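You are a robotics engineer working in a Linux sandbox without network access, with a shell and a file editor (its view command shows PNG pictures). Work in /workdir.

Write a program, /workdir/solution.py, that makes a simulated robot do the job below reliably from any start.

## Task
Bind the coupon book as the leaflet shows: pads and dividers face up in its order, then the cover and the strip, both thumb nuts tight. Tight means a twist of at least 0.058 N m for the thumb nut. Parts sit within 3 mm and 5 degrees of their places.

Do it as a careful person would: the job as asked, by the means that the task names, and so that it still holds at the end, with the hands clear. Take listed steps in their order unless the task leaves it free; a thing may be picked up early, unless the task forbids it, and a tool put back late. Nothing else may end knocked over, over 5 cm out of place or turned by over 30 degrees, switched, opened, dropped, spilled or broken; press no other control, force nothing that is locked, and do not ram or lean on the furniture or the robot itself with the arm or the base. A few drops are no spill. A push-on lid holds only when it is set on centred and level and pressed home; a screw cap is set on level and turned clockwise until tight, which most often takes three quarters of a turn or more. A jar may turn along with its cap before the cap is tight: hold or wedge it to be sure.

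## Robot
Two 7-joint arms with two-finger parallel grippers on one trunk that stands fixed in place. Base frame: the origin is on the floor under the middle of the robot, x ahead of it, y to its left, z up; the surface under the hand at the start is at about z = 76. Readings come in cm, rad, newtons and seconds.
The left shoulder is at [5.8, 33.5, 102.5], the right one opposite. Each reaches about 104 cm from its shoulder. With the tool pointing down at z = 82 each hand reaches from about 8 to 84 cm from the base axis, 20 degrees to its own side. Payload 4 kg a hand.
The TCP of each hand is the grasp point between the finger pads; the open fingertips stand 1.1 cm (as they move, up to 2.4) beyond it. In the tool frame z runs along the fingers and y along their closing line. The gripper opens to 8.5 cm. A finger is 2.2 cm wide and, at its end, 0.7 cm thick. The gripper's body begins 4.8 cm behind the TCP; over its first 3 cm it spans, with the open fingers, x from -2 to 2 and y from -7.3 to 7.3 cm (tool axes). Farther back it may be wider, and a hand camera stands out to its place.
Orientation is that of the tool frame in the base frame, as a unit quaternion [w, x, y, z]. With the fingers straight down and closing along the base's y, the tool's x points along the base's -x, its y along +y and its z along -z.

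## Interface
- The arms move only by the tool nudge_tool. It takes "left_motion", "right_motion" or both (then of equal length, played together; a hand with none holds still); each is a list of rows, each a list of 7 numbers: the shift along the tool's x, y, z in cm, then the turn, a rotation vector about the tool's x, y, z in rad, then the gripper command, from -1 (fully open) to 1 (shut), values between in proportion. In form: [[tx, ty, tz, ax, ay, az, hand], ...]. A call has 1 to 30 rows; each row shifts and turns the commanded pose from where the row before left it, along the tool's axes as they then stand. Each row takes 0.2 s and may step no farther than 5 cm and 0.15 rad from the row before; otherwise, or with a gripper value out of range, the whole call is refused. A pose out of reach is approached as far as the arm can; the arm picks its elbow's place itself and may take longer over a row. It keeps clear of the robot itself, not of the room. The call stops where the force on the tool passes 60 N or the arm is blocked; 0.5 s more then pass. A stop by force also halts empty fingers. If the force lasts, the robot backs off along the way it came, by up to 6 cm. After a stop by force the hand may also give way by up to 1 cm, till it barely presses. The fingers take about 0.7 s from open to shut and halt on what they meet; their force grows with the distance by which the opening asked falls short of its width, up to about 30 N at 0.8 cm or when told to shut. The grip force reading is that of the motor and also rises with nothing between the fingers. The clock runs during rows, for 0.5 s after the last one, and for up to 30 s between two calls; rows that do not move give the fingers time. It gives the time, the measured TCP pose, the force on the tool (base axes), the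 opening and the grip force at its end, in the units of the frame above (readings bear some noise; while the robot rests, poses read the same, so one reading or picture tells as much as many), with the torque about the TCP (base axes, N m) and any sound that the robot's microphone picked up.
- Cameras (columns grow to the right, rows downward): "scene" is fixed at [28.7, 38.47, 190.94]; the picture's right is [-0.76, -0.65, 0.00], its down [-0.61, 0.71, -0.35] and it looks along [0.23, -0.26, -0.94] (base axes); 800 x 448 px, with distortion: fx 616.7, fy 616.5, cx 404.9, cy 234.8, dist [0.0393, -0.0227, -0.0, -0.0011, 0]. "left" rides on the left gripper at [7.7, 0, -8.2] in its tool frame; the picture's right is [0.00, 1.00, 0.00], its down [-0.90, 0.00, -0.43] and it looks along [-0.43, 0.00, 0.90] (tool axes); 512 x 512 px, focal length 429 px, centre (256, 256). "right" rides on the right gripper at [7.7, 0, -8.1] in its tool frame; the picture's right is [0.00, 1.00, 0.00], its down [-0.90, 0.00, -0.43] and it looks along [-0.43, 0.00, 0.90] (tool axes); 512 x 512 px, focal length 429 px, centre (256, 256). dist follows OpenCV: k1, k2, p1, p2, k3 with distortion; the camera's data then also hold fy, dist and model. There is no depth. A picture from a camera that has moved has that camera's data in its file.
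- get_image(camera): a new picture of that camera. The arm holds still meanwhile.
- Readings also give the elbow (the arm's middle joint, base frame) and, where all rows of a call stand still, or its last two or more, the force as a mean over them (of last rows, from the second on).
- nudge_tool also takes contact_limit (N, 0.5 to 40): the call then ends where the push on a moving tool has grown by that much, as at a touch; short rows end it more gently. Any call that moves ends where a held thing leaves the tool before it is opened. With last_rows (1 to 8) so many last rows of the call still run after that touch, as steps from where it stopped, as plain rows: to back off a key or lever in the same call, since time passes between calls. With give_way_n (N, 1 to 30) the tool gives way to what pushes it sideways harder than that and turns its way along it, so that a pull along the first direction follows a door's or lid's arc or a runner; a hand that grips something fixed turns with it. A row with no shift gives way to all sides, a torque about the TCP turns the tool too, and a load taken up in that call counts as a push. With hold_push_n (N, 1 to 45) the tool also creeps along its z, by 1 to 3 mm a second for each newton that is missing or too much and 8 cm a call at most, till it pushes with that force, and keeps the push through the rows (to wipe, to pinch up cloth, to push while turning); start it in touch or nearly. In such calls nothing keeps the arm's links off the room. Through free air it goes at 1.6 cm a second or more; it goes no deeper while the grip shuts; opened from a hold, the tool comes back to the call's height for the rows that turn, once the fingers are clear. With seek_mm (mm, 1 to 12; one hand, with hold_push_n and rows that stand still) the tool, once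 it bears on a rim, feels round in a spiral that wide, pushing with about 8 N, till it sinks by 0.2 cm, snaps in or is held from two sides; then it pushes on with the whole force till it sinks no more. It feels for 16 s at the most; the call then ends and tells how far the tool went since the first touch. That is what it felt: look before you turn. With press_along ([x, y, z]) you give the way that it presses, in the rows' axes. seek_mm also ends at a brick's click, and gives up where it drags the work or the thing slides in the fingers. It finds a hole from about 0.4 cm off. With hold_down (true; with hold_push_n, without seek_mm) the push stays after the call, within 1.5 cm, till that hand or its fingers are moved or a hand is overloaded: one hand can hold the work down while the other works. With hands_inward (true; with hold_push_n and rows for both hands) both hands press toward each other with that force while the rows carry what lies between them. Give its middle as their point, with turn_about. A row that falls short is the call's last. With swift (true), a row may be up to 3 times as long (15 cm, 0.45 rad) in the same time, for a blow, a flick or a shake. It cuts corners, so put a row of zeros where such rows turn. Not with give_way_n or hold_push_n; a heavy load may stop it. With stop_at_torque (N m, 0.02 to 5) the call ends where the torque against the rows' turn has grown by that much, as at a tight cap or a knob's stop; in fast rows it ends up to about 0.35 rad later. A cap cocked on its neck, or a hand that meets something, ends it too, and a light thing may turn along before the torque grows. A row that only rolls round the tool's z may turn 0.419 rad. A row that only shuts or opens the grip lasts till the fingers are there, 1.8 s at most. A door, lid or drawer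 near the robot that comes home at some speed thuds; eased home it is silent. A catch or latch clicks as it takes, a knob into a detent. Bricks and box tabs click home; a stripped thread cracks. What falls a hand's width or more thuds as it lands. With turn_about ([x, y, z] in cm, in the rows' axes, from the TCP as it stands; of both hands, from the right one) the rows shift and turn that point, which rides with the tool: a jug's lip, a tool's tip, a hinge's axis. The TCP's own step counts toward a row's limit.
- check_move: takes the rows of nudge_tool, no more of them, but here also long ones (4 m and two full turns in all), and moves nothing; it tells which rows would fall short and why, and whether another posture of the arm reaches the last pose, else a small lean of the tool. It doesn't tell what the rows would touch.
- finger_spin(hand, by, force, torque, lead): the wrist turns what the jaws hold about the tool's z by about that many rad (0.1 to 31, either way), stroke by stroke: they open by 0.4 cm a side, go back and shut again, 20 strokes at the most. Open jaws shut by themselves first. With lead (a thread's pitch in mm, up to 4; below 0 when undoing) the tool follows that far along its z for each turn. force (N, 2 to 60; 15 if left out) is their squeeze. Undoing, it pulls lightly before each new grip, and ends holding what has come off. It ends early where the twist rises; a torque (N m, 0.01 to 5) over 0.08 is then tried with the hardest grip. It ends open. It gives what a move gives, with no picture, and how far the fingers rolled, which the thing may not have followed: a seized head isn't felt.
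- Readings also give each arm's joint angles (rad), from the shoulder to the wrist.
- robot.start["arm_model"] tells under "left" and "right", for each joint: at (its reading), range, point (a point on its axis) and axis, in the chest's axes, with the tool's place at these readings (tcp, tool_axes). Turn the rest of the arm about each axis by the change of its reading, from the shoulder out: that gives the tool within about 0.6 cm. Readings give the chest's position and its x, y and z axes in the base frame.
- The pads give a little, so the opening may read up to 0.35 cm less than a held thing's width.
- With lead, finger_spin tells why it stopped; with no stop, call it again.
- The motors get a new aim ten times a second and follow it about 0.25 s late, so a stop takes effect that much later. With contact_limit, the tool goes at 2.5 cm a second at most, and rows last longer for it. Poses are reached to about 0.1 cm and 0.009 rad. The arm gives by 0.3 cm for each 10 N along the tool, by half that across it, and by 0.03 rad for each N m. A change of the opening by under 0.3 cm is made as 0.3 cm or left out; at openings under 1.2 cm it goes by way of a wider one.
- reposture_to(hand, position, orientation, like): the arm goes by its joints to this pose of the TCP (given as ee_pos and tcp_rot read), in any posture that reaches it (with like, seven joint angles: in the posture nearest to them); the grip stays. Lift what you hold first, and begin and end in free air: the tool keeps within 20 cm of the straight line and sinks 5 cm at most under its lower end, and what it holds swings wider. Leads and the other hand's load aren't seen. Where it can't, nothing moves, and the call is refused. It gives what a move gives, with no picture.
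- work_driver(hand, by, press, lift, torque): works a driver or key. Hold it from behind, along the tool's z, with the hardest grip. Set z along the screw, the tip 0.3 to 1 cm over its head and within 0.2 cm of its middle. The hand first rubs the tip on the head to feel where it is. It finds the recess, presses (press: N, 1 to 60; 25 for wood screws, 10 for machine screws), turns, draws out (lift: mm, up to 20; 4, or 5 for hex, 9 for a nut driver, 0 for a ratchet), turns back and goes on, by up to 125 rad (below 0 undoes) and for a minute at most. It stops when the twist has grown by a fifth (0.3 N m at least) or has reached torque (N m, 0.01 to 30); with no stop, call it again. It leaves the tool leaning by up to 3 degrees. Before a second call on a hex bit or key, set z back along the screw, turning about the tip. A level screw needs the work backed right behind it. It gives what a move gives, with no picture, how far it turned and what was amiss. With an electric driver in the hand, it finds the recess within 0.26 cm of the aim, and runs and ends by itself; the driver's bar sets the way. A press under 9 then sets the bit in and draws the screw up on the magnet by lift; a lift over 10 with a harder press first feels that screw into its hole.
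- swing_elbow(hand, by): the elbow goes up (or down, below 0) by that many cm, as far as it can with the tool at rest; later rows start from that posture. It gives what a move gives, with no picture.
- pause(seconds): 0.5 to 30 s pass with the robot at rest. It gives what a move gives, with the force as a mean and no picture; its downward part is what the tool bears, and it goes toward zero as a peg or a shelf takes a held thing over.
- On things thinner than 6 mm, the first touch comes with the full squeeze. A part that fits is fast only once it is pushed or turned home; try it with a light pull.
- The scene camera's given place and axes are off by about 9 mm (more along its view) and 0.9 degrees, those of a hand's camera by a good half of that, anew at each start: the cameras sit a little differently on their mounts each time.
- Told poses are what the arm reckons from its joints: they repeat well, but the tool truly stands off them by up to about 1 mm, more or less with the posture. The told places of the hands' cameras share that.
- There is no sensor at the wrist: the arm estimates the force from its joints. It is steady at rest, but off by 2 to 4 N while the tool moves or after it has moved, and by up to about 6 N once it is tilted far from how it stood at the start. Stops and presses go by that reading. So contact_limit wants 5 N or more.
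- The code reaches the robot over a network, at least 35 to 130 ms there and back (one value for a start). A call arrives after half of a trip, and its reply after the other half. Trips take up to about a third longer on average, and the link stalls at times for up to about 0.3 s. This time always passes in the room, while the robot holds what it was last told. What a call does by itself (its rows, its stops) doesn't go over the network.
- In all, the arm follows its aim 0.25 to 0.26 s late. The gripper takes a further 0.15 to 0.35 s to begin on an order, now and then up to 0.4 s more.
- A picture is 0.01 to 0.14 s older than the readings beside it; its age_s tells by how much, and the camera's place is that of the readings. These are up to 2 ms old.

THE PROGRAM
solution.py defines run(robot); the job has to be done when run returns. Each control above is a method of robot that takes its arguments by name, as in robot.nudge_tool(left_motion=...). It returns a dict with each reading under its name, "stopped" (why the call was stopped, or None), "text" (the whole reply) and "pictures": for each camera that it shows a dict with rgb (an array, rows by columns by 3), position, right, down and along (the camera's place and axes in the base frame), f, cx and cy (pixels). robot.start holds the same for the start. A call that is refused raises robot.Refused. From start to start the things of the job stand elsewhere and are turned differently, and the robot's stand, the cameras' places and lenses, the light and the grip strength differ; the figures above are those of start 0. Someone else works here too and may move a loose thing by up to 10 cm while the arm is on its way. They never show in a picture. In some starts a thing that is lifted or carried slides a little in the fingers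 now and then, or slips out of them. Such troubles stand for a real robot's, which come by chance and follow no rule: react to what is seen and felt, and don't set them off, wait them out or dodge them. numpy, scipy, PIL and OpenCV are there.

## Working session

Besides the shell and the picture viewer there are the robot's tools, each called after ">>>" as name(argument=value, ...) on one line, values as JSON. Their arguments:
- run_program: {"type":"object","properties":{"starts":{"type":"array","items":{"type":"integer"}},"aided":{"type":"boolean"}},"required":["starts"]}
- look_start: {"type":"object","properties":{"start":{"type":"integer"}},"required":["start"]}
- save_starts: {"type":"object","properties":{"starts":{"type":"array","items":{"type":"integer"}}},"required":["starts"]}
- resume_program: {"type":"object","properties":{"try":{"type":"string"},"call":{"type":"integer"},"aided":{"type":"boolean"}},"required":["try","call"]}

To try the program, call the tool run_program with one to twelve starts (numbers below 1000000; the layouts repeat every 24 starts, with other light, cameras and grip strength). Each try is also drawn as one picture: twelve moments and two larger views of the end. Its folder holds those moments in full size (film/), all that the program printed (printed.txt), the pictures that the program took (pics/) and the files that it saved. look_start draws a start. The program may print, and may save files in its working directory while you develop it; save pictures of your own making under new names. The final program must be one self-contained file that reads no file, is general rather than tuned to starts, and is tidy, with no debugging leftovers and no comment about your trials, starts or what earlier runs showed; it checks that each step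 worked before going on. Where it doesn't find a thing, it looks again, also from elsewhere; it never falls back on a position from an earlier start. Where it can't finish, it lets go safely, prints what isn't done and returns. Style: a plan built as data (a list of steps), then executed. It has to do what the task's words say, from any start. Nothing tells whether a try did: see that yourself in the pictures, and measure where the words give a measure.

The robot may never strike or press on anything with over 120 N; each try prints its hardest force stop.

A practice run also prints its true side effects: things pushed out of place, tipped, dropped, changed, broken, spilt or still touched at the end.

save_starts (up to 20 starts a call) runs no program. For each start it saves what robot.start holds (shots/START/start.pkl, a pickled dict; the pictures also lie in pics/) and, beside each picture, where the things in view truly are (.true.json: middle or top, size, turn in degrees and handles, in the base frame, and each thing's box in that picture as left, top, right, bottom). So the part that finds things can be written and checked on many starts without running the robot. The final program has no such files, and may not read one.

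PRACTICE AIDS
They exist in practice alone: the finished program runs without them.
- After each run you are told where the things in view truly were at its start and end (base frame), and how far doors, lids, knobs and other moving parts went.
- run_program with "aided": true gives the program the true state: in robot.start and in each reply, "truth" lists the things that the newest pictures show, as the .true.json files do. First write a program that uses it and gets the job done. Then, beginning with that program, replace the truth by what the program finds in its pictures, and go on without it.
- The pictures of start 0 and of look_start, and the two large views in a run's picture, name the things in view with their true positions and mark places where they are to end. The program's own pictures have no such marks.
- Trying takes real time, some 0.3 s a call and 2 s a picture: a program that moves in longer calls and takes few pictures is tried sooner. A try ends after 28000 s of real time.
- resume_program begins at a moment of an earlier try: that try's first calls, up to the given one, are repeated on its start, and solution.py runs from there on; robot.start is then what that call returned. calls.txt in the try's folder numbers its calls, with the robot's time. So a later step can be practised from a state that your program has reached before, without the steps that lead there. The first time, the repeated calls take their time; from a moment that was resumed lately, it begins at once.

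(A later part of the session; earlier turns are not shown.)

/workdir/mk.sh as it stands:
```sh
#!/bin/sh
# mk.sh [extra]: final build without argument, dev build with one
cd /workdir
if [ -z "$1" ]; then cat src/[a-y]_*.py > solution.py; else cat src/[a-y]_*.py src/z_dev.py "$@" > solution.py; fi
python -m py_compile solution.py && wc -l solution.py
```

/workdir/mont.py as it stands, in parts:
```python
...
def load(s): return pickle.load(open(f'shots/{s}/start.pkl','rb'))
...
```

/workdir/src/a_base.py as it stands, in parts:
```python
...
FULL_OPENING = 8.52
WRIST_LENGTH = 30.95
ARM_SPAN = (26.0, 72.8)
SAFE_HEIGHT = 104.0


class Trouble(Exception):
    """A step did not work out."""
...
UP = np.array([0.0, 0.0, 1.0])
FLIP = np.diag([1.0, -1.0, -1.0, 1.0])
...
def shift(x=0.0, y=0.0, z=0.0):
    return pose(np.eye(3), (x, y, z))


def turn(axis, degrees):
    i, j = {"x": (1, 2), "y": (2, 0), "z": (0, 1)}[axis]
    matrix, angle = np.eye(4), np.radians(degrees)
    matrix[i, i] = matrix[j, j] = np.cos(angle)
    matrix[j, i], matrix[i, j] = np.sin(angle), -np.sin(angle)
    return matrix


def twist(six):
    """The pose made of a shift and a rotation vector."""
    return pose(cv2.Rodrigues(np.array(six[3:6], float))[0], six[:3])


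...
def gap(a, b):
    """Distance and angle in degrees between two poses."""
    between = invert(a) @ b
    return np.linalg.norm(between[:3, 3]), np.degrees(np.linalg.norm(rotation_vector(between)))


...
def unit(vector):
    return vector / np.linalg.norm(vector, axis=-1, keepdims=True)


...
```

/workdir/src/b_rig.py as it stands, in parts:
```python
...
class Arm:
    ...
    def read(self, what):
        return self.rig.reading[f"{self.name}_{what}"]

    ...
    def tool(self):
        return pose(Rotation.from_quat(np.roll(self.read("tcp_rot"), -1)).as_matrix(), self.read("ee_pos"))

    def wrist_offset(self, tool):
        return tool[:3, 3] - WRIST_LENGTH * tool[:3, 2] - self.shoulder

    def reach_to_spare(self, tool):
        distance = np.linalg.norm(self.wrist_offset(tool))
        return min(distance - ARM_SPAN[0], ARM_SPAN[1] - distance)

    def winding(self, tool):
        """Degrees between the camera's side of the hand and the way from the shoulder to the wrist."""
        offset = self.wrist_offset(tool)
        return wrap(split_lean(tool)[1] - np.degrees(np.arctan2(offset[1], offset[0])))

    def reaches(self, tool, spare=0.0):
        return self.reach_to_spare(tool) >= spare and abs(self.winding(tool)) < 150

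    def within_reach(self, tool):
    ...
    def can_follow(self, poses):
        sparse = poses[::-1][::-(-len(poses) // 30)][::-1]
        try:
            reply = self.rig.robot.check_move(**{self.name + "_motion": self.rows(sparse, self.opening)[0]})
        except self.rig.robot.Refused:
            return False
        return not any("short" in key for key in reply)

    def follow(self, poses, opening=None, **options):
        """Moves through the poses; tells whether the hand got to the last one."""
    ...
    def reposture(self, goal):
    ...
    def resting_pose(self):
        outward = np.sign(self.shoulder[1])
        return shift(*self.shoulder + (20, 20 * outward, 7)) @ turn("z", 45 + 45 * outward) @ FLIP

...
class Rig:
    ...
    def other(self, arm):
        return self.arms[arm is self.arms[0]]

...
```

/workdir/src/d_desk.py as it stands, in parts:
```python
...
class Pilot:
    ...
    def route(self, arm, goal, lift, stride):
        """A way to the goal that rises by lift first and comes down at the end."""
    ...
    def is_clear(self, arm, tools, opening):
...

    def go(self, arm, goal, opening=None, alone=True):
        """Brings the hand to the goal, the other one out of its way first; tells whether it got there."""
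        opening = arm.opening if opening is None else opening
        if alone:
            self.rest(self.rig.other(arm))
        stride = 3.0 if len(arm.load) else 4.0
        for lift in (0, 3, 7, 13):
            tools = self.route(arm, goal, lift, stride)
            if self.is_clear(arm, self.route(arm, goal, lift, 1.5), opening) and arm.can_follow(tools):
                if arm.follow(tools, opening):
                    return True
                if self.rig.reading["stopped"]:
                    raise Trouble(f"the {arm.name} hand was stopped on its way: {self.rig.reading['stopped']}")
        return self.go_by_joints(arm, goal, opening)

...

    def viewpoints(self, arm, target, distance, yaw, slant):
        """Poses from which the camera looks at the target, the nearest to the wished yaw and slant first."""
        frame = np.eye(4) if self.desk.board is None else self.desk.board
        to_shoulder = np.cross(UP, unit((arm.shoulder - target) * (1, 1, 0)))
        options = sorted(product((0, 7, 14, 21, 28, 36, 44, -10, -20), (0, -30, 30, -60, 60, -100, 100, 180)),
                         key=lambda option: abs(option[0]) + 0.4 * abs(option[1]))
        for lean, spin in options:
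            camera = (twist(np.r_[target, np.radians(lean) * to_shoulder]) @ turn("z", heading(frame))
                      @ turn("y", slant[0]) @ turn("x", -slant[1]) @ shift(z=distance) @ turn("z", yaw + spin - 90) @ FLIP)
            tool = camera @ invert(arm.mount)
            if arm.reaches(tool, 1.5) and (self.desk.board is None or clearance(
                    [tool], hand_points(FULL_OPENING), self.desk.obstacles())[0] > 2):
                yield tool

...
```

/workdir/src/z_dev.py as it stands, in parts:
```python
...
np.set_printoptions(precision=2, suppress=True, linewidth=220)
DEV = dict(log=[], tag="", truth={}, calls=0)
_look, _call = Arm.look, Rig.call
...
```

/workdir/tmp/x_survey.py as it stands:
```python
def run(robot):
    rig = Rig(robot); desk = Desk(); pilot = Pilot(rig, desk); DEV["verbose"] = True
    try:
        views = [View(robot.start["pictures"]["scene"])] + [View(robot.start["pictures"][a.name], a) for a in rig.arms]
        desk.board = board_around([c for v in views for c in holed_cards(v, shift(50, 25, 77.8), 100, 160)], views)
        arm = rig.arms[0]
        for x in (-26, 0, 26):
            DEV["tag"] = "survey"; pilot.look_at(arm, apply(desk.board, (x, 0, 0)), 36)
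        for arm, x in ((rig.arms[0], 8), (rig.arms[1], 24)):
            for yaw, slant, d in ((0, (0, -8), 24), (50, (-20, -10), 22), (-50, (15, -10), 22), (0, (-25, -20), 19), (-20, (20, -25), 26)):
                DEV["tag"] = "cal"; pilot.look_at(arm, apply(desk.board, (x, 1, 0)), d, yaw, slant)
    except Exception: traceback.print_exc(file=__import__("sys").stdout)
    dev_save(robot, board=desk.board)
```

```bash
cd /workdir; python - <<'E'
s=open('src/d_desk.py').read()
s=s.replace('turn("z", yaw + spin - 90) @ FLIP','turn("z", yaw + spin + 90) @ FLIP')
a=s.index('    def go(self'); b=s.index('    def viewpoints(')
s=s[:a]+'''    def travel(self, arm, goal, opening):
        """Follows the lowest clear route that the arm can; tells whether there was one."""
        for lift in (0, 3, 7, 13):
            tools = self.route(arm, goal, lift, 3.0 if len(arm.load) else 4.0)
            if self.is_clear(arm, self.route(arm, goal, lift, 1.5), opening) and arm.can_follow(tools):
                if arm.follow(tools, opening):
                    return True
                if self.rig.reading["stopped"]:
                    raise Trouble(f"the {arm.name} hand was stopped on its way: {self.rig.reading['stopped']}")
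        return False

    def go(self, arm, goal, opening=None, alone=True):
        """Brings the hand to the goal, the other one out of its way first; tells whether it got there."""
        opening = arm.opening if opening is None else opening
        if alone:
            self.rest(self.rig.other(arm))
        if self.travel(arm, goal, opening):
            return True
        return not len(arm.load) and self.unwind(arm) and self.travel(arm, goal, opening)

    def unwind(self, arm):
        """Takes the arm back from the desk and into its plainest posture."""
        home = arm.resting_pose()
        if not self.travel(arm, home, arm.opening):
            for share in (1, 0.7, 0.4):
                if self.travel(arm, shift(*share * (home[:3, 3] - arm.aim[:3, 3])) @ arm.aim, arm.opening):
                    break
            else:
                return False
        return arm.reposture(home)

    def rest(self, arm):
        home = arm.resting_pose()
        if gap(arm.tool, home)[0] > 3 and not (self.travel(arm, home, arm.opening) or self.unwind(arm)):
            raise Trouble(f"the {arm.name} hand can't get out of the way")

'''+s[b:]
open('src/d_desk.py','w').write(s)
s=open('src/a_base.py').read()
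s=s.replace('SAFE_HEIGHT = 104.0\n','').replace('WRIST_LENGTH = 30.95','UPPER_ARM, FOREARM, WRIST_LENGTH = 42.1, 31.4, 30.95')
open('src/a_base.py','w').write(s)
s=open('src/b_rig.py').read()
s=s.replace('''        return self.reach_to_spare(tool) >= spare and abs(self.winding(tool)) < 150
''','''        return self.reach_to_spare(tool) >= spare and abs(self.winding(tool)) < 140 and self.wrist_bend(tool) < 110
''').replace('''    def reaches(self''','''    def wrist_bend(self, tool):
        """Degrees between the forearm and the tool, with the elbow up."""
        offset = self.wrist_offset(tool)
        span = np.linalg.norm(offset)
        droop = np.arccos(np.clip((span ** 2 + FOREARM ** 2 - UPPER_ARM ** 2) / (2 * span * FOREARM), -1, 1))
        forearm = twist(np.r_[0, 0, 0, droop * unit(np.cross(UP, offset))])[:3, :3] @ unit(offset)
        return np.degrees(np.arccos(forearm @ tool[:3, 2]))

    def reaches(self''')
open('src/b_rig.py','w').write(s)
s=open('src/z_dev.py').read()
s=s.replace('DEV = dict(','''_out = open("dev.txt", "w")
import builtins
say = builtins.print
def print(*a, **k):
    k.pop("file", None); builtins.print(*a, file=_out, flush=True, **k)
DEV = dict(''')
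open('src/z_dev.py','w').write(s)
E
sed -i 's/traceback.print_exc(file=__import__("sys").stdout)/print(traceback.format_exc()); say("FAILED")/' tmp/x_survey.py; ./mk.sh tmp/x_survey.py
```

```text
899 solution.py
```

>>> run_program(starts=[1,2,6,8,10,18], aided=true)

```text
start 1: the program ran to its end; ended at 76 s after 114 calls; force stops 0; side effects: none; picture: runs/018_start1/film.png
truly, at the start (base frame, cm): blue coupon pad middle [48.1, -8.5, 77.7], turned -135.0 degrees; teal tab divider middle [73.1, 16.6, 77.5], turned -135.0 degrees; green coupon pad middle [91.4, 22.5, 77.7], turned -135.0 degrees; brown tab divider middle [42.1, -26.7, 77.5], turned -135.0 degrees; yellow coupon pad middle [36.4, -20.1, 77.7], turned -135.0 degrees; red tab divider middle [78.6, 34.4, 77.5], turned -135.0 degrees; orange coupon pad middle [67.4, 23.1, 77.7], turned -135.0 degrees; white tab divider middle [53.8, -15.1, 77.5], turned -135.0 degrees; pink coupon pad middle [85.2, 28.7, 77.7], turned -135.0 degrees; floral front cover middle [41.9, -2.3, 77.5], turned -135.0 degrees; binding strip middle [79.7, 10.8, 77.5], turned -135.0 degrees; thumb nut middle [60.7, 16.8, 77.2], turned -7.0 degrees; thumb nut middle [68.4, -3.2, 77.2], turned 56.0 degrees; box lid middle [50.2, -37.5, 85.7], turned -135.0 degrees; gift box middle [50.2, -37.5, 80.8], turned -135.0 degrees; blue card offcut middle [62.9, -30.4, 76.0], turned -73.0 degrees
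truly, at the end (base frame, cm): blue coupon pad middle [48.1, -8.5, 77.7], turned -135.0 degrees; teal tab divider middle [73.1, 16.6, 77.5], turned -135.0 degrees; green coupon pad middle [91.4, 22.5, 77.7], turned -135.0 degrees; brown tab divider middle [42.1, -26.7, 77.5], turned -135.0 degrees; yellow coupon pad middle [36.4, -20.1, 77.7], turned -135.0 degrees; red tab divider middle [78.6, 34.4, 77.5], turned -135.0 degrees; orange coupon pad middle [67.4, 23.1, 77.7], turned -135.0 degrees; white tab divider middle [53.8, -15.1, 77.5], turned -135.0 degrees; pink coupon pad middle [85.2, 28.7, 77.7], turned -135.0 degrees; floral front cover middle [41.9, -2.3, 77.5], turned -135.0 degrees; binding strip middle [79.7, 10.8, 77.5], turned -135.0 degrees; thumb nut middle [60.7, 16.8, 77.2], turned -7.0 degrees; thumb nut middle [68.4, -3.2, 77.2], turned 56.0 degrees; box lid middle [50.2, -37.5, 85.7], turned -135.0 degrees; gift box middle [50.2, -37.5, 80.8], turned -135.0 degrees; grey work board middle [60.5, 4.6, 76.7], turned -135.0 degrees
FAILED

start 2: the program ran to its end; ended at 80 s after 96 calls; force stops 0; side effects: none; picture: runs/018_start2/film.png
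truly, at the start (base frame, cm): blue coupon pad middle [48.1, -1.4, 77.7], turned -135.0 degrees; teal tab divider middle [73.1, 23.6, 77.5], turned -135.0 degrees; green coupon pad middle [91.4, 29.6, 77.7], turned -135.0 degrees; brown tab divider middle [42.1, -19.6, 77.5], turned -135.0 degrees; yellow coupon pad middle [36.4, -13.1, 77.7], turned -135.0 degrees; red tab divider middle [78.6, 41.5, 77.5], turned -135.0 degrees; orange coupon pad middle [67.4, 30.2, 77.7], turned -135.0 degrees; white tab divider middle [53.8, -8.0, 77.5], turned -135.0 degrees; pink coupon pad middle [85.2, 35.7, 77.7], turned -135.0 degrees; floral front cover middle [41.9, 4.7, 77.5], turned -135.0 degrees; binding strip middle [79.7, 17.9, 77.5], turned -135.0 degrees; thumb nut middle [47.7, 10.8, 77.2], turned -47.0 degrees; thumb nut middle [66.8, 2.2, 77.2], turned -15.0 degrees; box lid middle [50.2, -30.4, 85.7], turned -135.0 degrees; gift box middle [50.2, -30.4, 80.8], turned -135.0 degrees; blue card offcut middle [62.9, -23.3, 76.0], turned -73.0 degrees
truly, at the end (base frame, cm): blue coupon pad middle [48.1, -1.4, 77.7], turned -135.0 degrees; teal tab divider middle [73.1, 23.6, 77.5], turned -135.0 degrees; green coupon pad middle [91.4, 29.6, 77.7], turned -135.0 degrees; brown tab divider middle [42.1, -19.6, 77.5], turned -135.0 degrees; yellow coupon pad middle [36.4, -13.1, 77.7], turned -135.0 degrees; red tab divider middle [78.6, 41.5, 77.5], turned -135.0 degrees; orange coupon pad middle [67.4, 30.2, 77.7], turned -135.0 degrees; white tab divider middle [53.8, -8.0, 77.5], turned -135.0 degrees; pink coupon pad middle [85.2, 35.7, 77.7], turned -135.0 degrees; floral front cover middle [41.9, 4.7, 77.5], turned -135.0 degrees; binding strip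 middle [79.7, 17.9, 77.5], turned -135.0 degrees; thumb nut middle [47.7, 10.8, 77.2], turned -47.0 degrees; thumb nut middle [66.8, 2.2, 77.2], turned -15.0 degrees; box lid middle [50.2, -30.4, 85.7], turned -135.0 degrees; gift box middle [50.2, -30.4, 80.8], turned -135.0 degrees; grey work board middle [60.5, 11.7, 76.7], turned -135.0 degrees
FAILED

start 6: the program ran to its end; ended at 80 s after 52 calls; force stops 0; side effects: none; picture: runs/018_start6/film.png
truly, at the start (base frame, cm): blue coupon pad middle [40.0, 23.0, 77.7], turned -90.0 degrees; teal tab divider middle [40.0, 58.4, 77.5], turned -90.0 degrees; green coupon pad middle [48.7, 75.5, 77.7], turned -90.0 degrees; brown tab divider middle [48.7, 5.9, 77.5], turned -90.0 degrees; yellow coupon pad middle [40.0, 6.5, 77.7], turned -90.0 degrees; red tab divider middle [31.3, 74.9, 77.5], turned -90.0 degrees; orange coupon pad middle [31.3, 59.0, 77.7], turned -90.0 degrees; white tab divider middle [48.7, 22.4, 77.5], turned -90.0 degrees; pink coupon pad middle [40.0, 75.5, 77.7], turned -90.0 degrees; floral front cover middle [31.3, 23.0, 77.5], turned -90.0 degrees; binding strip middle [48.7, 59.0, 77.5], turned -90.0 degrees; thumb nut middle [49.9, 33.1, 77.2], turned 167.0 degrees; thumb nut middle [28.7, 10.6, 77.2], turned 101.0 degrees; box lid middle [62.0, 4.0, 85.7], turned -90.0 degrees; back cover middle [44.5, 41.0, 79.3], turned -90.0 degrees; gift box middle [62.0, 4.0, 80.8], turned -90.0 degrees
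truly, at the end (base frame, cm): blue coupon pad middle [40.0, 23.0, 77.7], turned -90.0 degrees; teal tab divider middle [40.0, 58.4, 77.5], turned -90.0 degrees; green coupon pad middle [48.7, 75.5, 77.7], turned -90.0 degrees; brown tab divider middle [48.7, 5.9, 77.5], turned -90.0 degrees; yellow coupon pad middle [40.0, 6.5, 77.7], turned -90.0 degrees; red tab divider middle [31.3, 74.9, 77.5], turned -90.0 degrees; orange coupon pad middle [31.3, 59.0, 77.7], turned -90.0 degrees; white tab divider middle [48.7, 22.4, 77.5], turned -90.0 degrees; pink coupon pad middle [40.0, 75.5, 77.7], turned -90.0 degrees; floral front cover middle [31.3, 23.0, 77.5], turned -90.0 degrees; binding strip middle [48.7, 59.0, 77.5], turned -90.0 degrees; thumb nut middle [49.9, 33.1, 77.2], turned 167.0 degrees; thumb nut middle [28.7, 10.6, 77.2], turned 101.0 degrees; box lid middle [62.0, 4.0, 85.7], turned -90.0 degrees; gift box middle [62.0, 4.0, 80.8], turned -90.0 degrees; grey work board middle [39.5, 41.0, 76.7], turned -90.0 degrees

start 8: the program ran to its end; ended at 77 s after 52 calls; force stops 0; side effects: none; picture: runs/018_start8/film.png
truly, at the start (base frame, cm): blue coupon pad middle [40.0, 23.0, 77.7], turned -90.0 degrees; teal tab divider middle [40.0, 58.4, 77.5], turned -90.0 degrees; green coupon pad middle [48.7, 75.5, 77.7], turned -90.0 degrees; brown tab divider middle [48.7, 5.9, 77.5], turned -90.0 degrees; yellow coupon pad middle [40.0, 6.5, 77.7], turned -90.0 degrees; red tab divider middle [31.3, 74.9, 77.5], turned -90.0 degrees; orange coupon pad middle [31.3, 59.0, 77.7], turned -90.0 degrees; white tab divider middle [48.7, 22.4, 77.5], turned -90.0 degrees; pink coupon pad middle [40.0, 75.5, 77.7],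 turned -90.0 degrees; floral front cover middle [31.3, 23.0, 77.5], turned -90.0 degrees; binding strip middle [48.7, 59.0, 77.5], turned -90.0 degrees; thumb nut middle [31.2, 31.9, 77.2], turned -76.0 degrees; thumb nut middle [50.5, 41.9, 77.2], turned 140.0 degrees; box lid middle [62.0, 4.0, 85.7], turned -90.0 degrees; long marker cap middle [62.1, 73.2, 77.5], turned 83.0 degrees; back cover middle [44.5, 41.0, 79.3], turned -90.0 degrees
truly, at the end (base frame, cm): blue coupon pad middle [40.0, 23.0, 77.7], turned -90.0 degrees; teal tab divider middle [40.0, 58.4, 77.5], turned -90.0 degrees; green coupon pad middle [48.7, 75.5, 77.7], turned -90.0 degrees; brown tab divider middle [48.7, 5.9, 77.5], turned -90.0 degrees; yellow coupon pad middle [40.0, 6.5, 77.7], turned -90.0 degrees; red tab divider middle [31.3, 74.9, 77.5], turned -90.0 degrees; orange coupon pad middle [31.3, 59.0, 77.7], turned -90.0 degrees; white tab divider middle [48.7, 22.4, 77.5], turned -90.0 degrees; pink coupon pad middle [40.0, 75.5, 77.7], turned -90.0 degrees; floral front cover middle [31.3, 23.0, 77.5], turned -90.0 degrees; binding strip middle [48.7, 59.0, 77.5], turned -90.0 degrees; thumb nut middle [31.2, 31.9, 77.2], turned -76.0 degrees; thumb nut middle [50.5, 41.9, 77.2], turned 140.0 degrees; box lid middle [62.0, 4.0, 85.7], turned -90.0 degrees; grey work board middle [39.5, 41.0, 76.7], turned -90.0 degrees; gift box middle [62.0, 4.0, 80.8], turned -90.0 degrees

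start 10: the program ran to its end; ended at 80 s after 60 calls; force stops 0; side effects: none; picture: runs/018_start10/film.png
truly, at the start (base frame, cm): blue coupon pad middle [48.1, -15.5, 77.7], turned -135.0 degrees; teal tab divider middle [73.1, 9.5, 77.5], turned -135.0 degrees; green coupon pad middle [91.4, 15.4, 77.7], turned -135.0 degrees; brown tab divider middle [42.2, -33.8, 77.5], turned -135.0 degrees; yellow coupon pad middle [36.4, -27.2, 77.7], turned -135.0 degrees; red tab divider middle [78.6, 27.3, 77.5], turned -135.0 degrees; orange coupon pad middle [67.4, 16.1, 77.7], turned -135.0 degrees; white tab divider middle [53.8, -22.1, 77.5], turned -135.0 degrees; pink coupon pad middle [85.2, 21.6, 77.7], turned -135.0 degrees; floral front cover middle [41.9, -9.4, 77.5], turned -135.0 degrees; binding strip middle [79.7, 3.8, 77.5], turned -135.0 degrees; thumb nut middle [69.5, -8.1, 77.2], turned -32.0 degrees; thumb nut middle [61.6, 0.4, 77.2], turned -111.0 degrees; box lid middle [50.2, -44.5, 85.7], turned -135.0 degrees; gift box middle [50.2, -44.5, 80.8], turned -135.0 degrees; blue card offcut middle [62.9, -37.5, 76.0], turned -73.0 degrees
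truly, at the end (base frame, cm): blue coupon pad middle [48.1, -15.5, 77.7], turned -135.0 degrees; teal tab divider middle [73.1, 9.5, 77.5], turned -135.0 degrees; brown tab divider middle [42.2, -33.8, 77.5], turned -135.0 degrees; yellow coupon pad middle [36.4, -27.2, 77.7], turned -135.0 degrees; red tab divider middle [78.6, 27.3, 77.5], turned -135.0 degrees; orange coupon pad middle [67.4, 16.1, 77.7], turned -135.0 degrees; white tab divider middle [53.8, -22.1, 77.5], turned -135.0 degrees; floral front cover middle [41.9, -9.4, 77.5], turned -135.0 degrees; binding strip middle [79.7, 3.8, 77.5], turned -135.0 degrees; thumb nut middle [69.5, -8.1, 77.2], turned -32.0 degrees; thumb nut middle [61.6, 0.4, 77.2], turned -111.0 degrees; box lid middle [50.2, -44.5, 85.7], turned -135.0 degrees; gift box middle [50.2, -44.5, 80.8], turned -135.0 degrees; grey work board middle [60.5, -2.5, 76.7], turned -135.0 degrees; back cover middle [64.0, -6.0, 79.3], turned -135.0 degrees; blue card offcut middle [62.9, -37.5, 76.0], turned -73.0 degrees

start 18: the program ran to its end; ended at 75 s after 103 calls; force stops 0; side effects: none; picture: runs/018_start18/film.png
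truly, at the start (base frame, cm): blue coupon pad middle [45.0, 18.0, 77.7], turned -90.0 degrees; teal tab divider middle [45.0, 53.4, 77.5], turned -90.0 degrees; green coupon pad middle [53.7, 70.5, 77.7], turned -90.0 degrees; brown tab divider middle [53.7, 0.9, 77.5], turned -90.0 degrees; yellow coupon pad middle [45.0, 1.5, 77.7], turned -90.0 degrees; red tab divider middle [36.3, 69.9, 77.5], turned -90.0 degrees; orange coupon pad middle [36.3, 54.0, 77.7], turned -90.0 degrees; white tab divider middle [53.7, 17.4, 77.5], turned -90.0 degrees; pink coupon pad middle [45.0, 70.5, 77.7], turned -90.0 degrees; floral front cover middle [36.3, 18.0, 77.5], turned -90.0 degrees; binding strip middle [53.7, 54.0, 77.5], turned -90.0 degrees; thumb nut middle [32.9, 41.3, 77.2], turned -43.0 degrees; thumb nut middle [41.8, 40.4, 77.2], turned -117.0 degrees; box lid middle [67.0, -1.0, 85.7], turned -90.0 degrees; gift box middle [67.0, -1.0, 80.8], turned -90.0 degrees; grey work board middle [44.5, 36.0, 76.7], turned -90.0 degrees
truly, at the end (base frame, cm): blue coupon pad middle [45.0, 18.0, 77.7], turned -90.0 degrees; teal tab divider middle [45.0, 53.4, 77.5], turned -90.0 degrees; green coupon pad middle [53.7, 70.5, 77.7], turned -90.0 degrees; brown tab divider middle [53.7, 0.9, 77.5], turned -90.0 degrees; yellow coupon pad middle [45.0, 1.5, 77.7], turned -90.0 degrees; red tab divider middle [36.3, 69.9, 77.5], turned -90.0 degrees; orange coupon pad middle [36.3, 54.0, 77.7], turned -90.0 degrees; white tab divider middle [53.7, 17.4, 77.5], turned -90.0 degrees; pink coupon pad middle [45.0, 70.5, 77.7], turned -90.0 degrees; floral front cover middle [36.3, 18.0, 77.5], turned -90.0 degrees; binding strip middle [53.7, 54.0, 77.5], turned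 -90.0 degrees; thumb nut middle [32.9, 41.3, 77.2], turned -43.0 degrees; thumb nut middle [41.8, 40.4, 77.2], turned -117.0 degrees; grey work board middle [44.5, 36.0, 76.7], turned -90.0 degrees; back cover middle [49.5, 36.0, 79.3], turned -90.0 degrees; box lid middle [67.0, -1.0, 85.7], turned -90.0 degrees
FAILED
```

```bash
cd /workdir; grep -c "cannot\|REFUSED" runs/018*/dev.txt; grep -v pic runs/018_start2/dev.txt | cut -c1-150
```

```text
runs/018_start1/dev.txt:72
runs/018_start10/dev.txt:12
runs/018_start18/dev.txt:68
runs/018_start2/dev.txt:57
runs/018_start6/dev.txt:8
runs/018_start8/dev.txt:8
   cannot follow right [ 43.7  -14.28 108.49] -> [ 26.02 -53.54 109.49] wind 153 45 spare 21.3 [ 0.   0.3 -0.6  1.4  0.2  1.5  2.5]
   cannot follow right [ 43.7  -14.28 108.49] -> [ 26.02 -53.54 109.49] wind 153 45 spare 21.3 [ 0.   0.3 -0.6  1.4  0.2  1.5  2.5]
   cannot follow right [ 43.7  -14.28 108.49] -> [ 26.02 -53.54 109.49] wind 153 45 spare 21.3 [ 0.   0.3 -0.6  1.4  0.2  1.5  2.5]
   cannot follow right [ 43.7  -14.28 108.49] -> [ 26.02 -53.54 109.49] wind 153 45 spare 21.3 [ 0.   0.3 -0.6  1.4  0.2  1.5  2.5]
   cannot follow right [ 43.7  -14.28 108.49] -> [ 26.02 -53.54 109.49] wind 153 45 spare 21.3 [ 0.   0.3 -0.6  1.4  0.2  1.5  2.5]
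   cannot follow right [ 43.7  -14.28 108.49] -> [ 26.02 -53.54 109.49] wind 153 45 spare 21.3 [ 0.   0.3 -0.6  1.4  0.2  1.5  2.5]
   cannot follow right [ 43.7  -14.28 108.49] -> [ 26.02 -53.54 109.49] wind 153 45 spare 21.3 [ 0.   0.3 -0.6  1.4  0.2  1.5  2.5]
   cannot follow right [ 43.7  -14.28 108.49] -> [ 26.02 -53.54 109.49] wind 153 45 spare 21.3 [ 0.   0.3 -0.6  1.4  0.2  1.5  2.5]
   call nudge_tool right 11 [ 26.04 -53.55 109.49] F [0.1, 0.2, 0.7] w 8.51 0.0 q [-1.8  0.8 -2.1  1.7  0.7  1.8  2.9] t 13.1 None []
   call reposture_to right 0 [ 26.08 -53.49 109.53] F [0.1, 0.2, 0.5] w 8.51 0.0 q [ 1.  -0.6  1.1  1.8  0.5  1.6  0. ] t 22.7 None []
   call nudge_tool left 30 [ 69.23  25.41 103.31] F [0.2, 0.8, -0.7] w 8.51 0.0 q [ 0.5  0.7  0.4  1.   0.   1.3 -0.3] t 29.3 None []
   call nudge_tool left 6 [ 74.71  26.76 102.01] F [-0.1, 0.8, -0.3] w 8.51 0.0 q [ 0.5  0.8  0.6  0.9 -0.1  1.3 -0.9] t 31.1 None []
   call nudge_tool left 7 [ 56.28   8.42 102.  ] F [1.6, 1.2, -0.2] w 8.51 0.0 q [ 1.   0.6  0.6  1.3  0.1  1.2 -1.3] t 33.2 None []
   call nudge_tool left 7 [ 37.86  -9.98 101.96] F [1.5, 1.2, 0.1] w 8.51 0.0 q [ 1.5  0.7  0.6  1.1  0.   1.5 -1.7] t 35.2 None []
   call nudge_tool left 6 [49.98  3.38 89.74] F [1.8, -0.4, -0.4] w 8.51 0.1 q [ 1.3  0.7  0.7  1.7  0.1  0.8 -1.6] t 37.3 None []
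   call nudge_tool left 12 [55.57  5.24 88.27] F [-0.8, -0.3, -0.1] w 8.51 0.1 q [ 0.7  0.9  0.5  1.  -0.4  1.5 -1.9] t 40.3 None []
   call nudge_tool left 23 [47.11  4.37 86.32] F [3.6, 0.6, 0.4] w 8.51 0.0 q [ 1.6  0.8  1.   2.2  0.3 -0.  -1.2] t 45.6 None []
   call nudge_tool left 14 [51.85  6.57 85.16] F [1.0, 1.1, -0.1] w 8.51 0.0 q [ 0.5  0.6  0.   1.8 -0.2  0.4 -1.2] t 49.2 None []
   call nudge_tool left 11 [43.01  4.37 88.04] F [4.3, 0.4, -1.3] w 8.51 0.1 q [ 0.6  0.9 -0.9  2.2  1.7  1.6 -3.1] t 55.1 None []
   cannot follow left [43.06  4.45 88.03] -> [ 26.06  53.53 109.49] wind 94 45 spare 21.3 [ 0.6  0.9 -0.9  2.2  1.7  1.6 -3.1]
   call nudge_tool left 24 [ 26.01  53.49 109.53] F [1.0, -0.3, -0.5] w 8.51 0.1 q [-1.9  0.8 -2.1  1.7  0.7  1.8 -1.8] t 60.8 None []
   call nudge_tool right 13 [38.98 -8.04 89.64] F [0.7, 0.0, 0.2] w 8.51 0.0 q [ 1.3  0.3  0.8  2.3 -0.7  0.2  0.8] t 64.9 None []
   call nudge_tool right 12 [44.4  -5.88 88.17] F [-0.9, -1.3, 0.2] w 8.51 0.1 q [ 0.8  0.7  0.5  1.6 -0.5  1.1  1.5] t 68.0 None []
   call nudge_tool right 23 [35.99 -7.06 86.34] F [1.1, 2.5, 0.1] w 8.51 0.0 q [ 1.4  0.5  0.2  2.4  1.7  0.6 -2.9] t 76.4 None []
   cannot follow right [35.95 -7.06 86.32] -> [40.71 -4.66 85.06] wind -79 2 spare 19.9 [ 1.4  0.5  0.2  2.4  1.7  0.6 -2.9]
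   cannot follow right [35.95 -7.06 86.32] -> [40.71 -4.66 85.06] wind -79 2 spare 19.9 [ 1.4  0.5  0.2  2.4  1.7  0.6 -2.9]
   cannot follow right [35.95 -7.06 86.32] -> [40.71 -4.66 85.06] wind -79 2 spare 19.9 [ 1.4  0.5  0.2  2.4  1.7  0.6 -2.9]
   cannot follow right [35.95 -7.06 86.32] -> [40.71 -4.66 85.06] wind -79 2 spare 19.9 [ 1.4  0.5  0.2  2.4  1.7  0.6 -2.9]
   cannot follow right [35.95 -7.06 86.32] -> [ 26.02 -53.54 109.49] wind -79 45 spare 21.3 [ 1.4  0.5  0.2  2.4  1.7  0.6 -2.9]
   cannot follow right [35.95 -7.06 86.32] -> [ 26.02 -53.54 109.49] wind -79 45 spare 21.3 [ 1.4  0.5  0.2  2.4  1.7  0.6 -2.9]
   cannot follow right [35.95 -7.06 86.32] -> [ 26.02 -53.54 109.49] wind -79 45 spare 21.3 [ 1.4  0.5  0.2  2.4  1.7  0.6 -2.9]
   cannot follow right [35.95 -7.06 86.32] -> [ 26.02 -53.54 109.49] wind -79 45 spare 21.3 [ 1.4  0.5  0.2  2.4  1.7  0.6 -2.9]
   cannot follow right [35.95 -7.06 86.32] -> [ 26.02 -53.54 109.49] wind -79 86 spare 9.8 [ 1.4  0.5  0.2  2.4  1.7  0.6 -2.9]
   cannot follow right [35.95 -7.06 86.32] -> [ 26.02 -53.54 109.49] wind -79 86 spare 9.8 [ 1.4  0.5  0.2  2.4  1.7  0.6 -2.9]
   cannot follow right [35.95 -7.06 86.32] -> [ 26.02 -53.54 109.49] wind -79 86 spare 9.8 [ 1.4  0.5  0.2  2.4  1.7  0.6 -2.9]
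   cannot follow right [35.95 -7.06 86.32] -> [ 29.   -39.59 102.54] wind -79 66 spare -2.4 [ 1.4  0.5  0.2  2.4  1.7  0.6 -2.9]
   cannot follow right [35.95 -7.06 86.32] -> [ 31.98 -25.65  95.59] wind -79 -66 spare -7.8 [ 1.4  0.5  0.2  2.4  1.7  0.6 -2.9]
   cannot follow right [35.95 -7.06 86.32] -> [ 31.98 -25.65  95.59] wind -79 -66 spare -7.8 [ 1.4  0.5  0.2  2.4  1.7  0.6 -2.9]
   cannot follow right [35.95 -7.06 86.32] -> [ 31.98 -25.65  95.59] wind -79 -66 spare -7.8 [ 1.4  0.5  0.2  2.4  1.7  0.6 -2.9]
   cannot follow right [35.95 -7.06 86.32] -> [ 31.98 -25.65  95.59] wind -79 -66 spare -7.8 [ 1.4  0.5  0.2  2.4  1.7  0.6 -2.9]
   cannot follow right [35.95 -7.06 86.32] -> [39.88 -5.27 84.97] wind -79 -1 spare 15.5 [ 1.4  0.5  0.2  2.4  1.7  0.6 -2.9]
   cannot follow right [35.95 -7.06 86.32] -> [39.88 -5.27 84.97] wind -79 -1 spare 15.5 [ 1.4  0.5  0.2  2.4  1.7  0.6 -2.9]
   cannot follow right [35.95 -7.06 86.32] -> [39.88 -5.27 84.97] wind -79 -1 spare 15.5 [ 1.4  0.5  0.2  2.4  1.7  0.6 -2.9]
   cannot follow right [35.95 -7.06 86.32] -> [39.88 -5.27 84.97] wind -79 -1 spare 15.5 [ 1.4  0.5  0.2  2.4  1.7  0.6 -2.9]
   cannot follow right [35.95 -7.06 86.32] -> [ 26.02 -53.54 109.49] wind -79 45 spare 21.3 [ 1.4  0.5  0.2  2.4  1.7  0.6 -2.9]
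   cannot follow right [35.95 -7.06 86.32] -> [ 26.02 -53.54 109.49] wind -79 45 spare 21.3 [ 1.4  0.5  0.2  2.4  1.7  0.6 -2.9]
   cannot follow right [35.95 -7.06 86.32] -> [ 26.02 -53.54 109.49] wind -79 45 spare 21.3 [ 1.4  0.5  0.2  2.4  1.7  0.6 -2.9]
   cannot follow right [35.95 -7.06 86.32] -> [ 26.02 -53.54 109.49] wind -79 45 spare 21.3 [ 1.4  0.5  0.2  2.4  1.7  0.6 -2.9]
   cannot follow right [35.95 -7.06 86.32] -> [ 26.02 -53.54 109.49] wind -79 86 spare 9.8 [ 1.4  0.5  0.2  2.4  1.7  0.6 -2.9]
   cannot follow right [35.95 -7.06 86.32] -> [ 26.02 -53.54 109.49] wind -79 86 spare 9.8 [ 1.4  0.5  0.2  2.4  1.7  0.6 -2.9]
   cannot follow right [35.95 -7.06 86.32] -> [ 26.02 -53.54 109.49] wind -79 86 spare 9.8 [ 1.4  0.5  0.2  2.4  1.7  0.6 -2.9]
   cannot follow right [35.95 -7.06 86.32] -> [ 29.   -39.59 102.54] wind -79 66 spare -2.4 [ 1.4  0.5  0.2  2.4  1.7  0.6 -2.9]
   cannot follow right [35.95 -7.06 86.32] -> [ 31.98 -25.65  95.59] wind -79 -66 spare -7.8 [ 1.4  0.5  0.2  2.4  1.7  0.6 -2.9]
   cannot follow right [35.95 -7.06 86.32] -> [ 31.98 -25.65  95.59] wind -79 -66 spare -7.8 [ 1.4  0.5  0.2  2.4  1.7  0.6 -2.9]
   cannot follow right [35.95 -7.06 86.32] -> [ 31.98 -25.65  95.59] wind -79 -66 spare -7.8 [ 1.4  0.5  0.2  2.4  1.7  0.6 -2.9]
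   cannot follow right [35.95 -7.06 86.32] -> [ 31.98 -25.65  95.59] wind -79 -66 spare -7.8 [ 1.4  0.5  0.2  2.4  1.7  0.6 -2.9]
   cannot follow right [35.95 -7.06 86.32] -> [41.9  -3.79 84.97] wind -79 5 spare 20.7 [ 1.4  0.5  0.2  2.4  1.7  0.6 -2.9]
   cannot follow right [35.95 -7.06 86.32] -> [41.9  -3.79 84.97] wind -79 5 spare 20.7 [ 1.4  0.5  0.2  2.4  1.7  0.6 -2.9]
   cannot follow right [35.95 -7.06 86.32] -> [41.9  -3.79 84.97] wind -79 5 spare 20.7 [ 1.4  0.5  0.2  2.4  1.7  0.6 -2.9]
   cannot follow right [35.95 -7.06 86.32] -> [41.9  -3.79 84.97] wind -79 5 spare 20.7 [ 1.4  0.5  0.2  2.4  1.7  0.6 -2.9]
   cannot follow right [35.95 -7.06 86.32] -> [ 26.02 -53.54 109.49] wind -79 45 spare 21.3 [ 1.4  0.5  0.2  2.4  1.7  0.6 -2.9]
   cannot follow right [35.95 -7.06 86.32] -> [ 26.02 -53.54 109.49] wind -79 45 spare 21.3 [ 1.4  0.5  0.2  2.4  1.7  0.6 -2.9]
   cannot follow right [35.95 -7.06 86.32] -> [ 26.02 -53.54 109.49] wind -79 45 spare 21.3 [ 1.4  0.5  0.2  2.4  1.7  0.6 -2.9]
   cannot follow right [35.95 -7.06 86.32] -> [ 26.02 -53.54 109.49] wind -79 45 spare 21.3 [ 1.4  0.5  0.2  2.4  1.7  0.6 -2.9]
   cannot follow right [35.95 -7.06 86.32] -> [ 26.02 -53.54 109.49] wind -79 86 spare 9.8 [ 1.4  0.5  0.2  2.4  1.7  0.6 -2.9]
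   cannot follow right [35.95 -7.06 86.32] -> [ 26.02 -53.54 109.49] wind -79 86 spare 9.8 [ 1.4  0.5  0.2  2.4  1.7  0.6 -2.9]
   cannot follow right [35.95 -7.06 86.32] -> [ 26.02 -53.54 109.49] wind -79 86 spare 9.8 [ 1.4  0.5  0.2  2.4  1.7  0.6 -2.9]
   cannot follow right [35.95 -7.06 86.32] -> [ 29.   -39.59 102.54] wind -79 66 spare -2.4 [ 1.4  0.5  0.2  2.4  1.7  0.6 -2.9]
   cannot follow right [35.95 -7.06 86.32] -> [ 31.98 -25.65  95.59] wind -79 -66 spare -7.8 [ 1.4  0.5  0.2  2.4  1.7  0.6 -2.9]
   cannot follow right [35.95 -7.06 86.32] -> [ 31.98 -25.65  95.59] wind -79 -66 spare -7.8 [ 1.4  0.5  0.2  2.4  1.7  0.6 -2.9]
   cannot follow right [35.95 -7.06 86.32] -> [ 31.98 -25.65  95.59] wind -79 -66 spare -7.8 [ 1.4  0.5  0.2  2.4  1.7  0.6 -2.9]
   cannot follow right [35.95 -7.06 86.32] -> [ 31.98 -25.65  95.59] wind -79 -66 spare -7.8 [ 1.4  0.5  0.2  2.4  1.7  0.6 -2.9]
Traceback (most recent call last):
  File "solution.py", line 897, in run
    DEV["tag"] = "cal"; pilot.look_at(arm, apply(desk.board, (x, 1, 0)), d, yaw, slant)
                        ~~~~~~~~~~~~~^^^^^^^^^^^^^^^^^^^^^^^^^^^^^^^^^^^^^^^^^^^^^^^^^^
  File "solution.py", line 842, in look_at
    raise Trouble(f"the {arm.name} hand can't get a view of the place")
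<run_path>.Trouble: the right hand can't get a view of the place
```

```bash
cd /workdir; python - <<'E'
import pickle
st=pickle.load(open('shots/0/start.pkl','rb')); m=st['arm_model']['right']; print(m['at'],m['axis'],m['point'])
E
grep -v "pic\|cannot" runs/018_start6/dev.txt | cut -c1-150; grep -v "pic\|cannot" runs/018_start18/dev.txt | cut -c1-150
```

```text
[-0.64123, 0.3098, -1.26432, 1.53868, 0.29531, 1.50901, 2.5145] [[0.0, 0.0, 1.0], [0.5982, 0.8014, 0.0], [-0.2443, 0.1823, -0.9524], [-0.5472, 0.7849, 0.2906], [-0.808, -0.586, 0.0614], [-0.5871, 0.8095, 0.0002], [-0.0002, -0.0004, 1.0]] [[6.0, -33.0, -12.84], [5.68, -33.43, 0.0], [10.44, -37.78, 20.04], [15.23, -41.11, 40.26], [31.72, -28.4, 39.16], [40.27, -22.18, 38.51], [40.26, -22.16, 21.77]]
   call nudge_tool right 16 [ 26.48 -53.32 109.59] F [1.1, 2.4, -2.2] w 8.53 0.0 q [ 1.1 -0.7  1.1  1.8  0.6  1.7  3.1] t 14.6 None []
   call reposture_to right 0 [ 26.41 -53.31 109.46] F [1.5, 0.5, -1.6] w 8.53 0.0 q [ 1.  -0.6  1.1  1.8  0.5  1.6  0. ] t 24.8 None []
   call nudge_tool left 17 [ 38.63  62.62 101.97] F [-0.4, -1.2, -0.5] w 8.53 0.0 q [-0.3  0.2  0.2  1.8  0.4  0.9 -1.3] t 29.0 None []
   call nudge_tool left 7 [ 38.43  36.63 101.95] F [-0.2, -0.4, 0.2] w 8.53 0.1 q [ 0.2  0.1 -0.1  1.9  0.5  1.3 -2. ] t 31.5 None []
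   call nudge_tool left 7 [ 38.52  10.58 101.85] F [0.0, 0.5, 1.0] w 8.53 0.0 q [ 0.7  0.5 -0.3  1.4  0.4  1.6 -2.5] t 34.0 None []
   call nudge_tool left 6 [37.72 28.64 89.76] F [-0.5, -0.3, -0.4] w 8.53 0.0 q [ 0.5  0.3 -0.1  2.2  0.6  0.9 -2.6] t 36.9 None []
   call nudge_tool left 12 [40.26 34.05 88.34] F [-1.4, -0.5, 0.5] w 8.53 0.1 q [-0.1  0.4 -0.1  1.9 -0.   1.  -2.3] t 40.2 None []
   call nudge_tool left 22 [36.58 27.21 86.93] F [0.7, -0.2, -0.4] w 8.53 0.0 q [ 0.6  0.4 -0.2  2.3  1.   0.9 -2.3] t 46.4 None []
   call nudge_tool left 14 [38.25 32.27 85.58] F [0.9, 0.3, 0.7] w 8.53 0.1 q [-0.1  0.3 -0.2  2.3  0.3  0.4 -2. ] t 50.1 None []
   call nudge_tool left 12 [31.88 24.41 87.98] F [-0.7, -0.4, -1.2] w 8.53 0.1 q [ 1.7  0.7  0.6  2.4  0.7  0.8 -3. ] t 53.6 None []
   call nudge_tool left 11 [ 25.89  53.44 109.44] F [-0.6, -0.6, 1.2] w 8.53 0.1 q [ 1.2 -0.8  1.   1.8  0.7  1.8 -1.8] t 57.5 None []
   call nudge_tool right 18 [37.71 12.68 89.38] F [0.9, 0.1, -0.6] w 8.53 0.1 q [ 0.9  0.5  0.1  1.8 -0.6  0.4  1.2] t 63.6 None []
   call nudge_tool right 12 [40.26 17.96 88.02] F [1.9, -1.2, -0.7] w 8.53 0.1 q [ 1.   1.   0.1  0.8 -0.2  1.5  1.6] t 67.1 None []
   call nudge_tool right 23 [35.04 11.37 86.32] F [1.5, 3.4, 0.3] w 8.53 0.1 q [ 1.1  0.5 -0.1  2.2 -0.6 -0.4  0.2] t 72.8 None []
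   call nudge_tool right 14 [36.67 16.31 85.03] F [0.5, 0.3, 1.3] w 8.53 0.1 q [ 1.6  0.8  0.7  1.5 -0.4  0.8  0.9] t 76.6 None []
   call nudge_tool right 10 [33.08 10.44 89.62] F [1.7, 2.9, -1.6] w 8.53 0.1 q [ 1.1  0.4 -0.1  2.3 -0.5 -0.4  0.6] t 79.5 None []
   call nudge_tool right 15 [ 26.41 -53.28 109.51] F [0.5, -0.9, -1.8] w 8.52 0.0 q [ 1.1 -0.7  1.1  1.8  0.6  1.7  3.1] t 14.6 None []
   call reposture_to right 0 [ 26.31 -53.39 109.42] F [0.3, 0.2, -1.4] w 8.52 0.2 q [ 1.  -0.6  1.1  1.8  0.5  1.6  0. ] t 24.8 None []
   call nudge_tool left 17 [ 40.98  58.71 101.91] F [-2.2, 0.4, 1.4] w 8.52 0.1 q [-0.   0.2  0.4  1.8  0.4  1.  -1.4] t 28.9 None []
   call nudge_tool left 7 [ 40.91  32.71 102.  ] F [-3.0, 1.4, 0.3] w 8.52 0.0 q [ 0.5  0.2  0.1  1.8  0.4  1.3 -2.1] t 32.0 None []
   call nudge_tool left 7 [ 40.79   6.69 101.95] F [-1.1, 1.5, 0.8] w 8.52 0.1 q [ 0.9  0.6  0.   1.3  0.3  1.6 -2.4] t 34.5 None []
   call nudge_tool left 6 [40.11 24.63 89.82] F [-2.8, 0.6, 1.5] w 8.52 0.1 q [ 0.7  0.4  0.1  2.   0.5  0.9 -2.5] t 37.3 None []
   call nudge_tool left 7 [40.96 28.94 88.35] F [-1.3, 1.8, 0.9] w 8.52 0.1 q [ 0.2  0.3  0.1  2.1  0.1  0.7 -2.2] t 40.4 None []
   call nudge_tool left 17 [37.31 23.33 86.41] F [-1.5, 0.5, 0.6] w 8.52 0.2 q [ 1.   0.5  0.1  2.3  1.1  0.8 -2.6] t 44.8 None []
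   call nudge_tool left 14 [40.57 28.06 85.51] F [-2.8, 0.7, 1.1] w 8.52 0.1 q [ 0.2  0.3 -0.1  2.2  0.2  0.5 -2.1] t 48.4 None []
   call nudge_tool left 11 [34.24 20.56 88.02] F [-2.2, 1.1, -0.8] w 8.52 0.0 q [ 1.5  0.7  0.4  2.2  0.8  0.9 -3. ] t 51.5 None []
   call nudge_tool left 11 [ 26.    53.46 109.58] F [-3.0, 0.7, -1.5] w 8.52 0.1 q [ 1.2 -0.8  1.   1.8  0.6  1.8 -1.8] t 55.4 None []
   call nudge_tool right 17 [39.95  8.82 89.44] F [-2.0, -2.0, -3.7] w 8.52 0.0 q [ 0.9  0.5  0.2  1.9 -0.7  0.5  1.4] t 61.4 None []
   call nudge_tool right 12 [42.4  13.93 88.04] F [0.5, -0.2, -1.6] w 8.52 0.1 q [ 0.9  0.9  0.2  0.9 -0.2  1.5  1.7] t 64.8 None []
Traceback (most recent call last):
  File "solution.py", line 897, in run
    DEV["tag"] = "cal"; pilot.look_at(arm, apply(desk.board, (x, 1, 0)), d, yaw, slant)
                        ~~~~~~~~~~~~~^^^^^^^^^^^^^^^^^^^^^^^^^^^^^^^^^^^^^^^^^^^^^^^^^^
  File "solution.py", line 842, in look_at
    raise Trouble(f"the {arm.name} hand can't get a view of the place")
<run_path>.Trouble: the right hand can't get a view of the place
```

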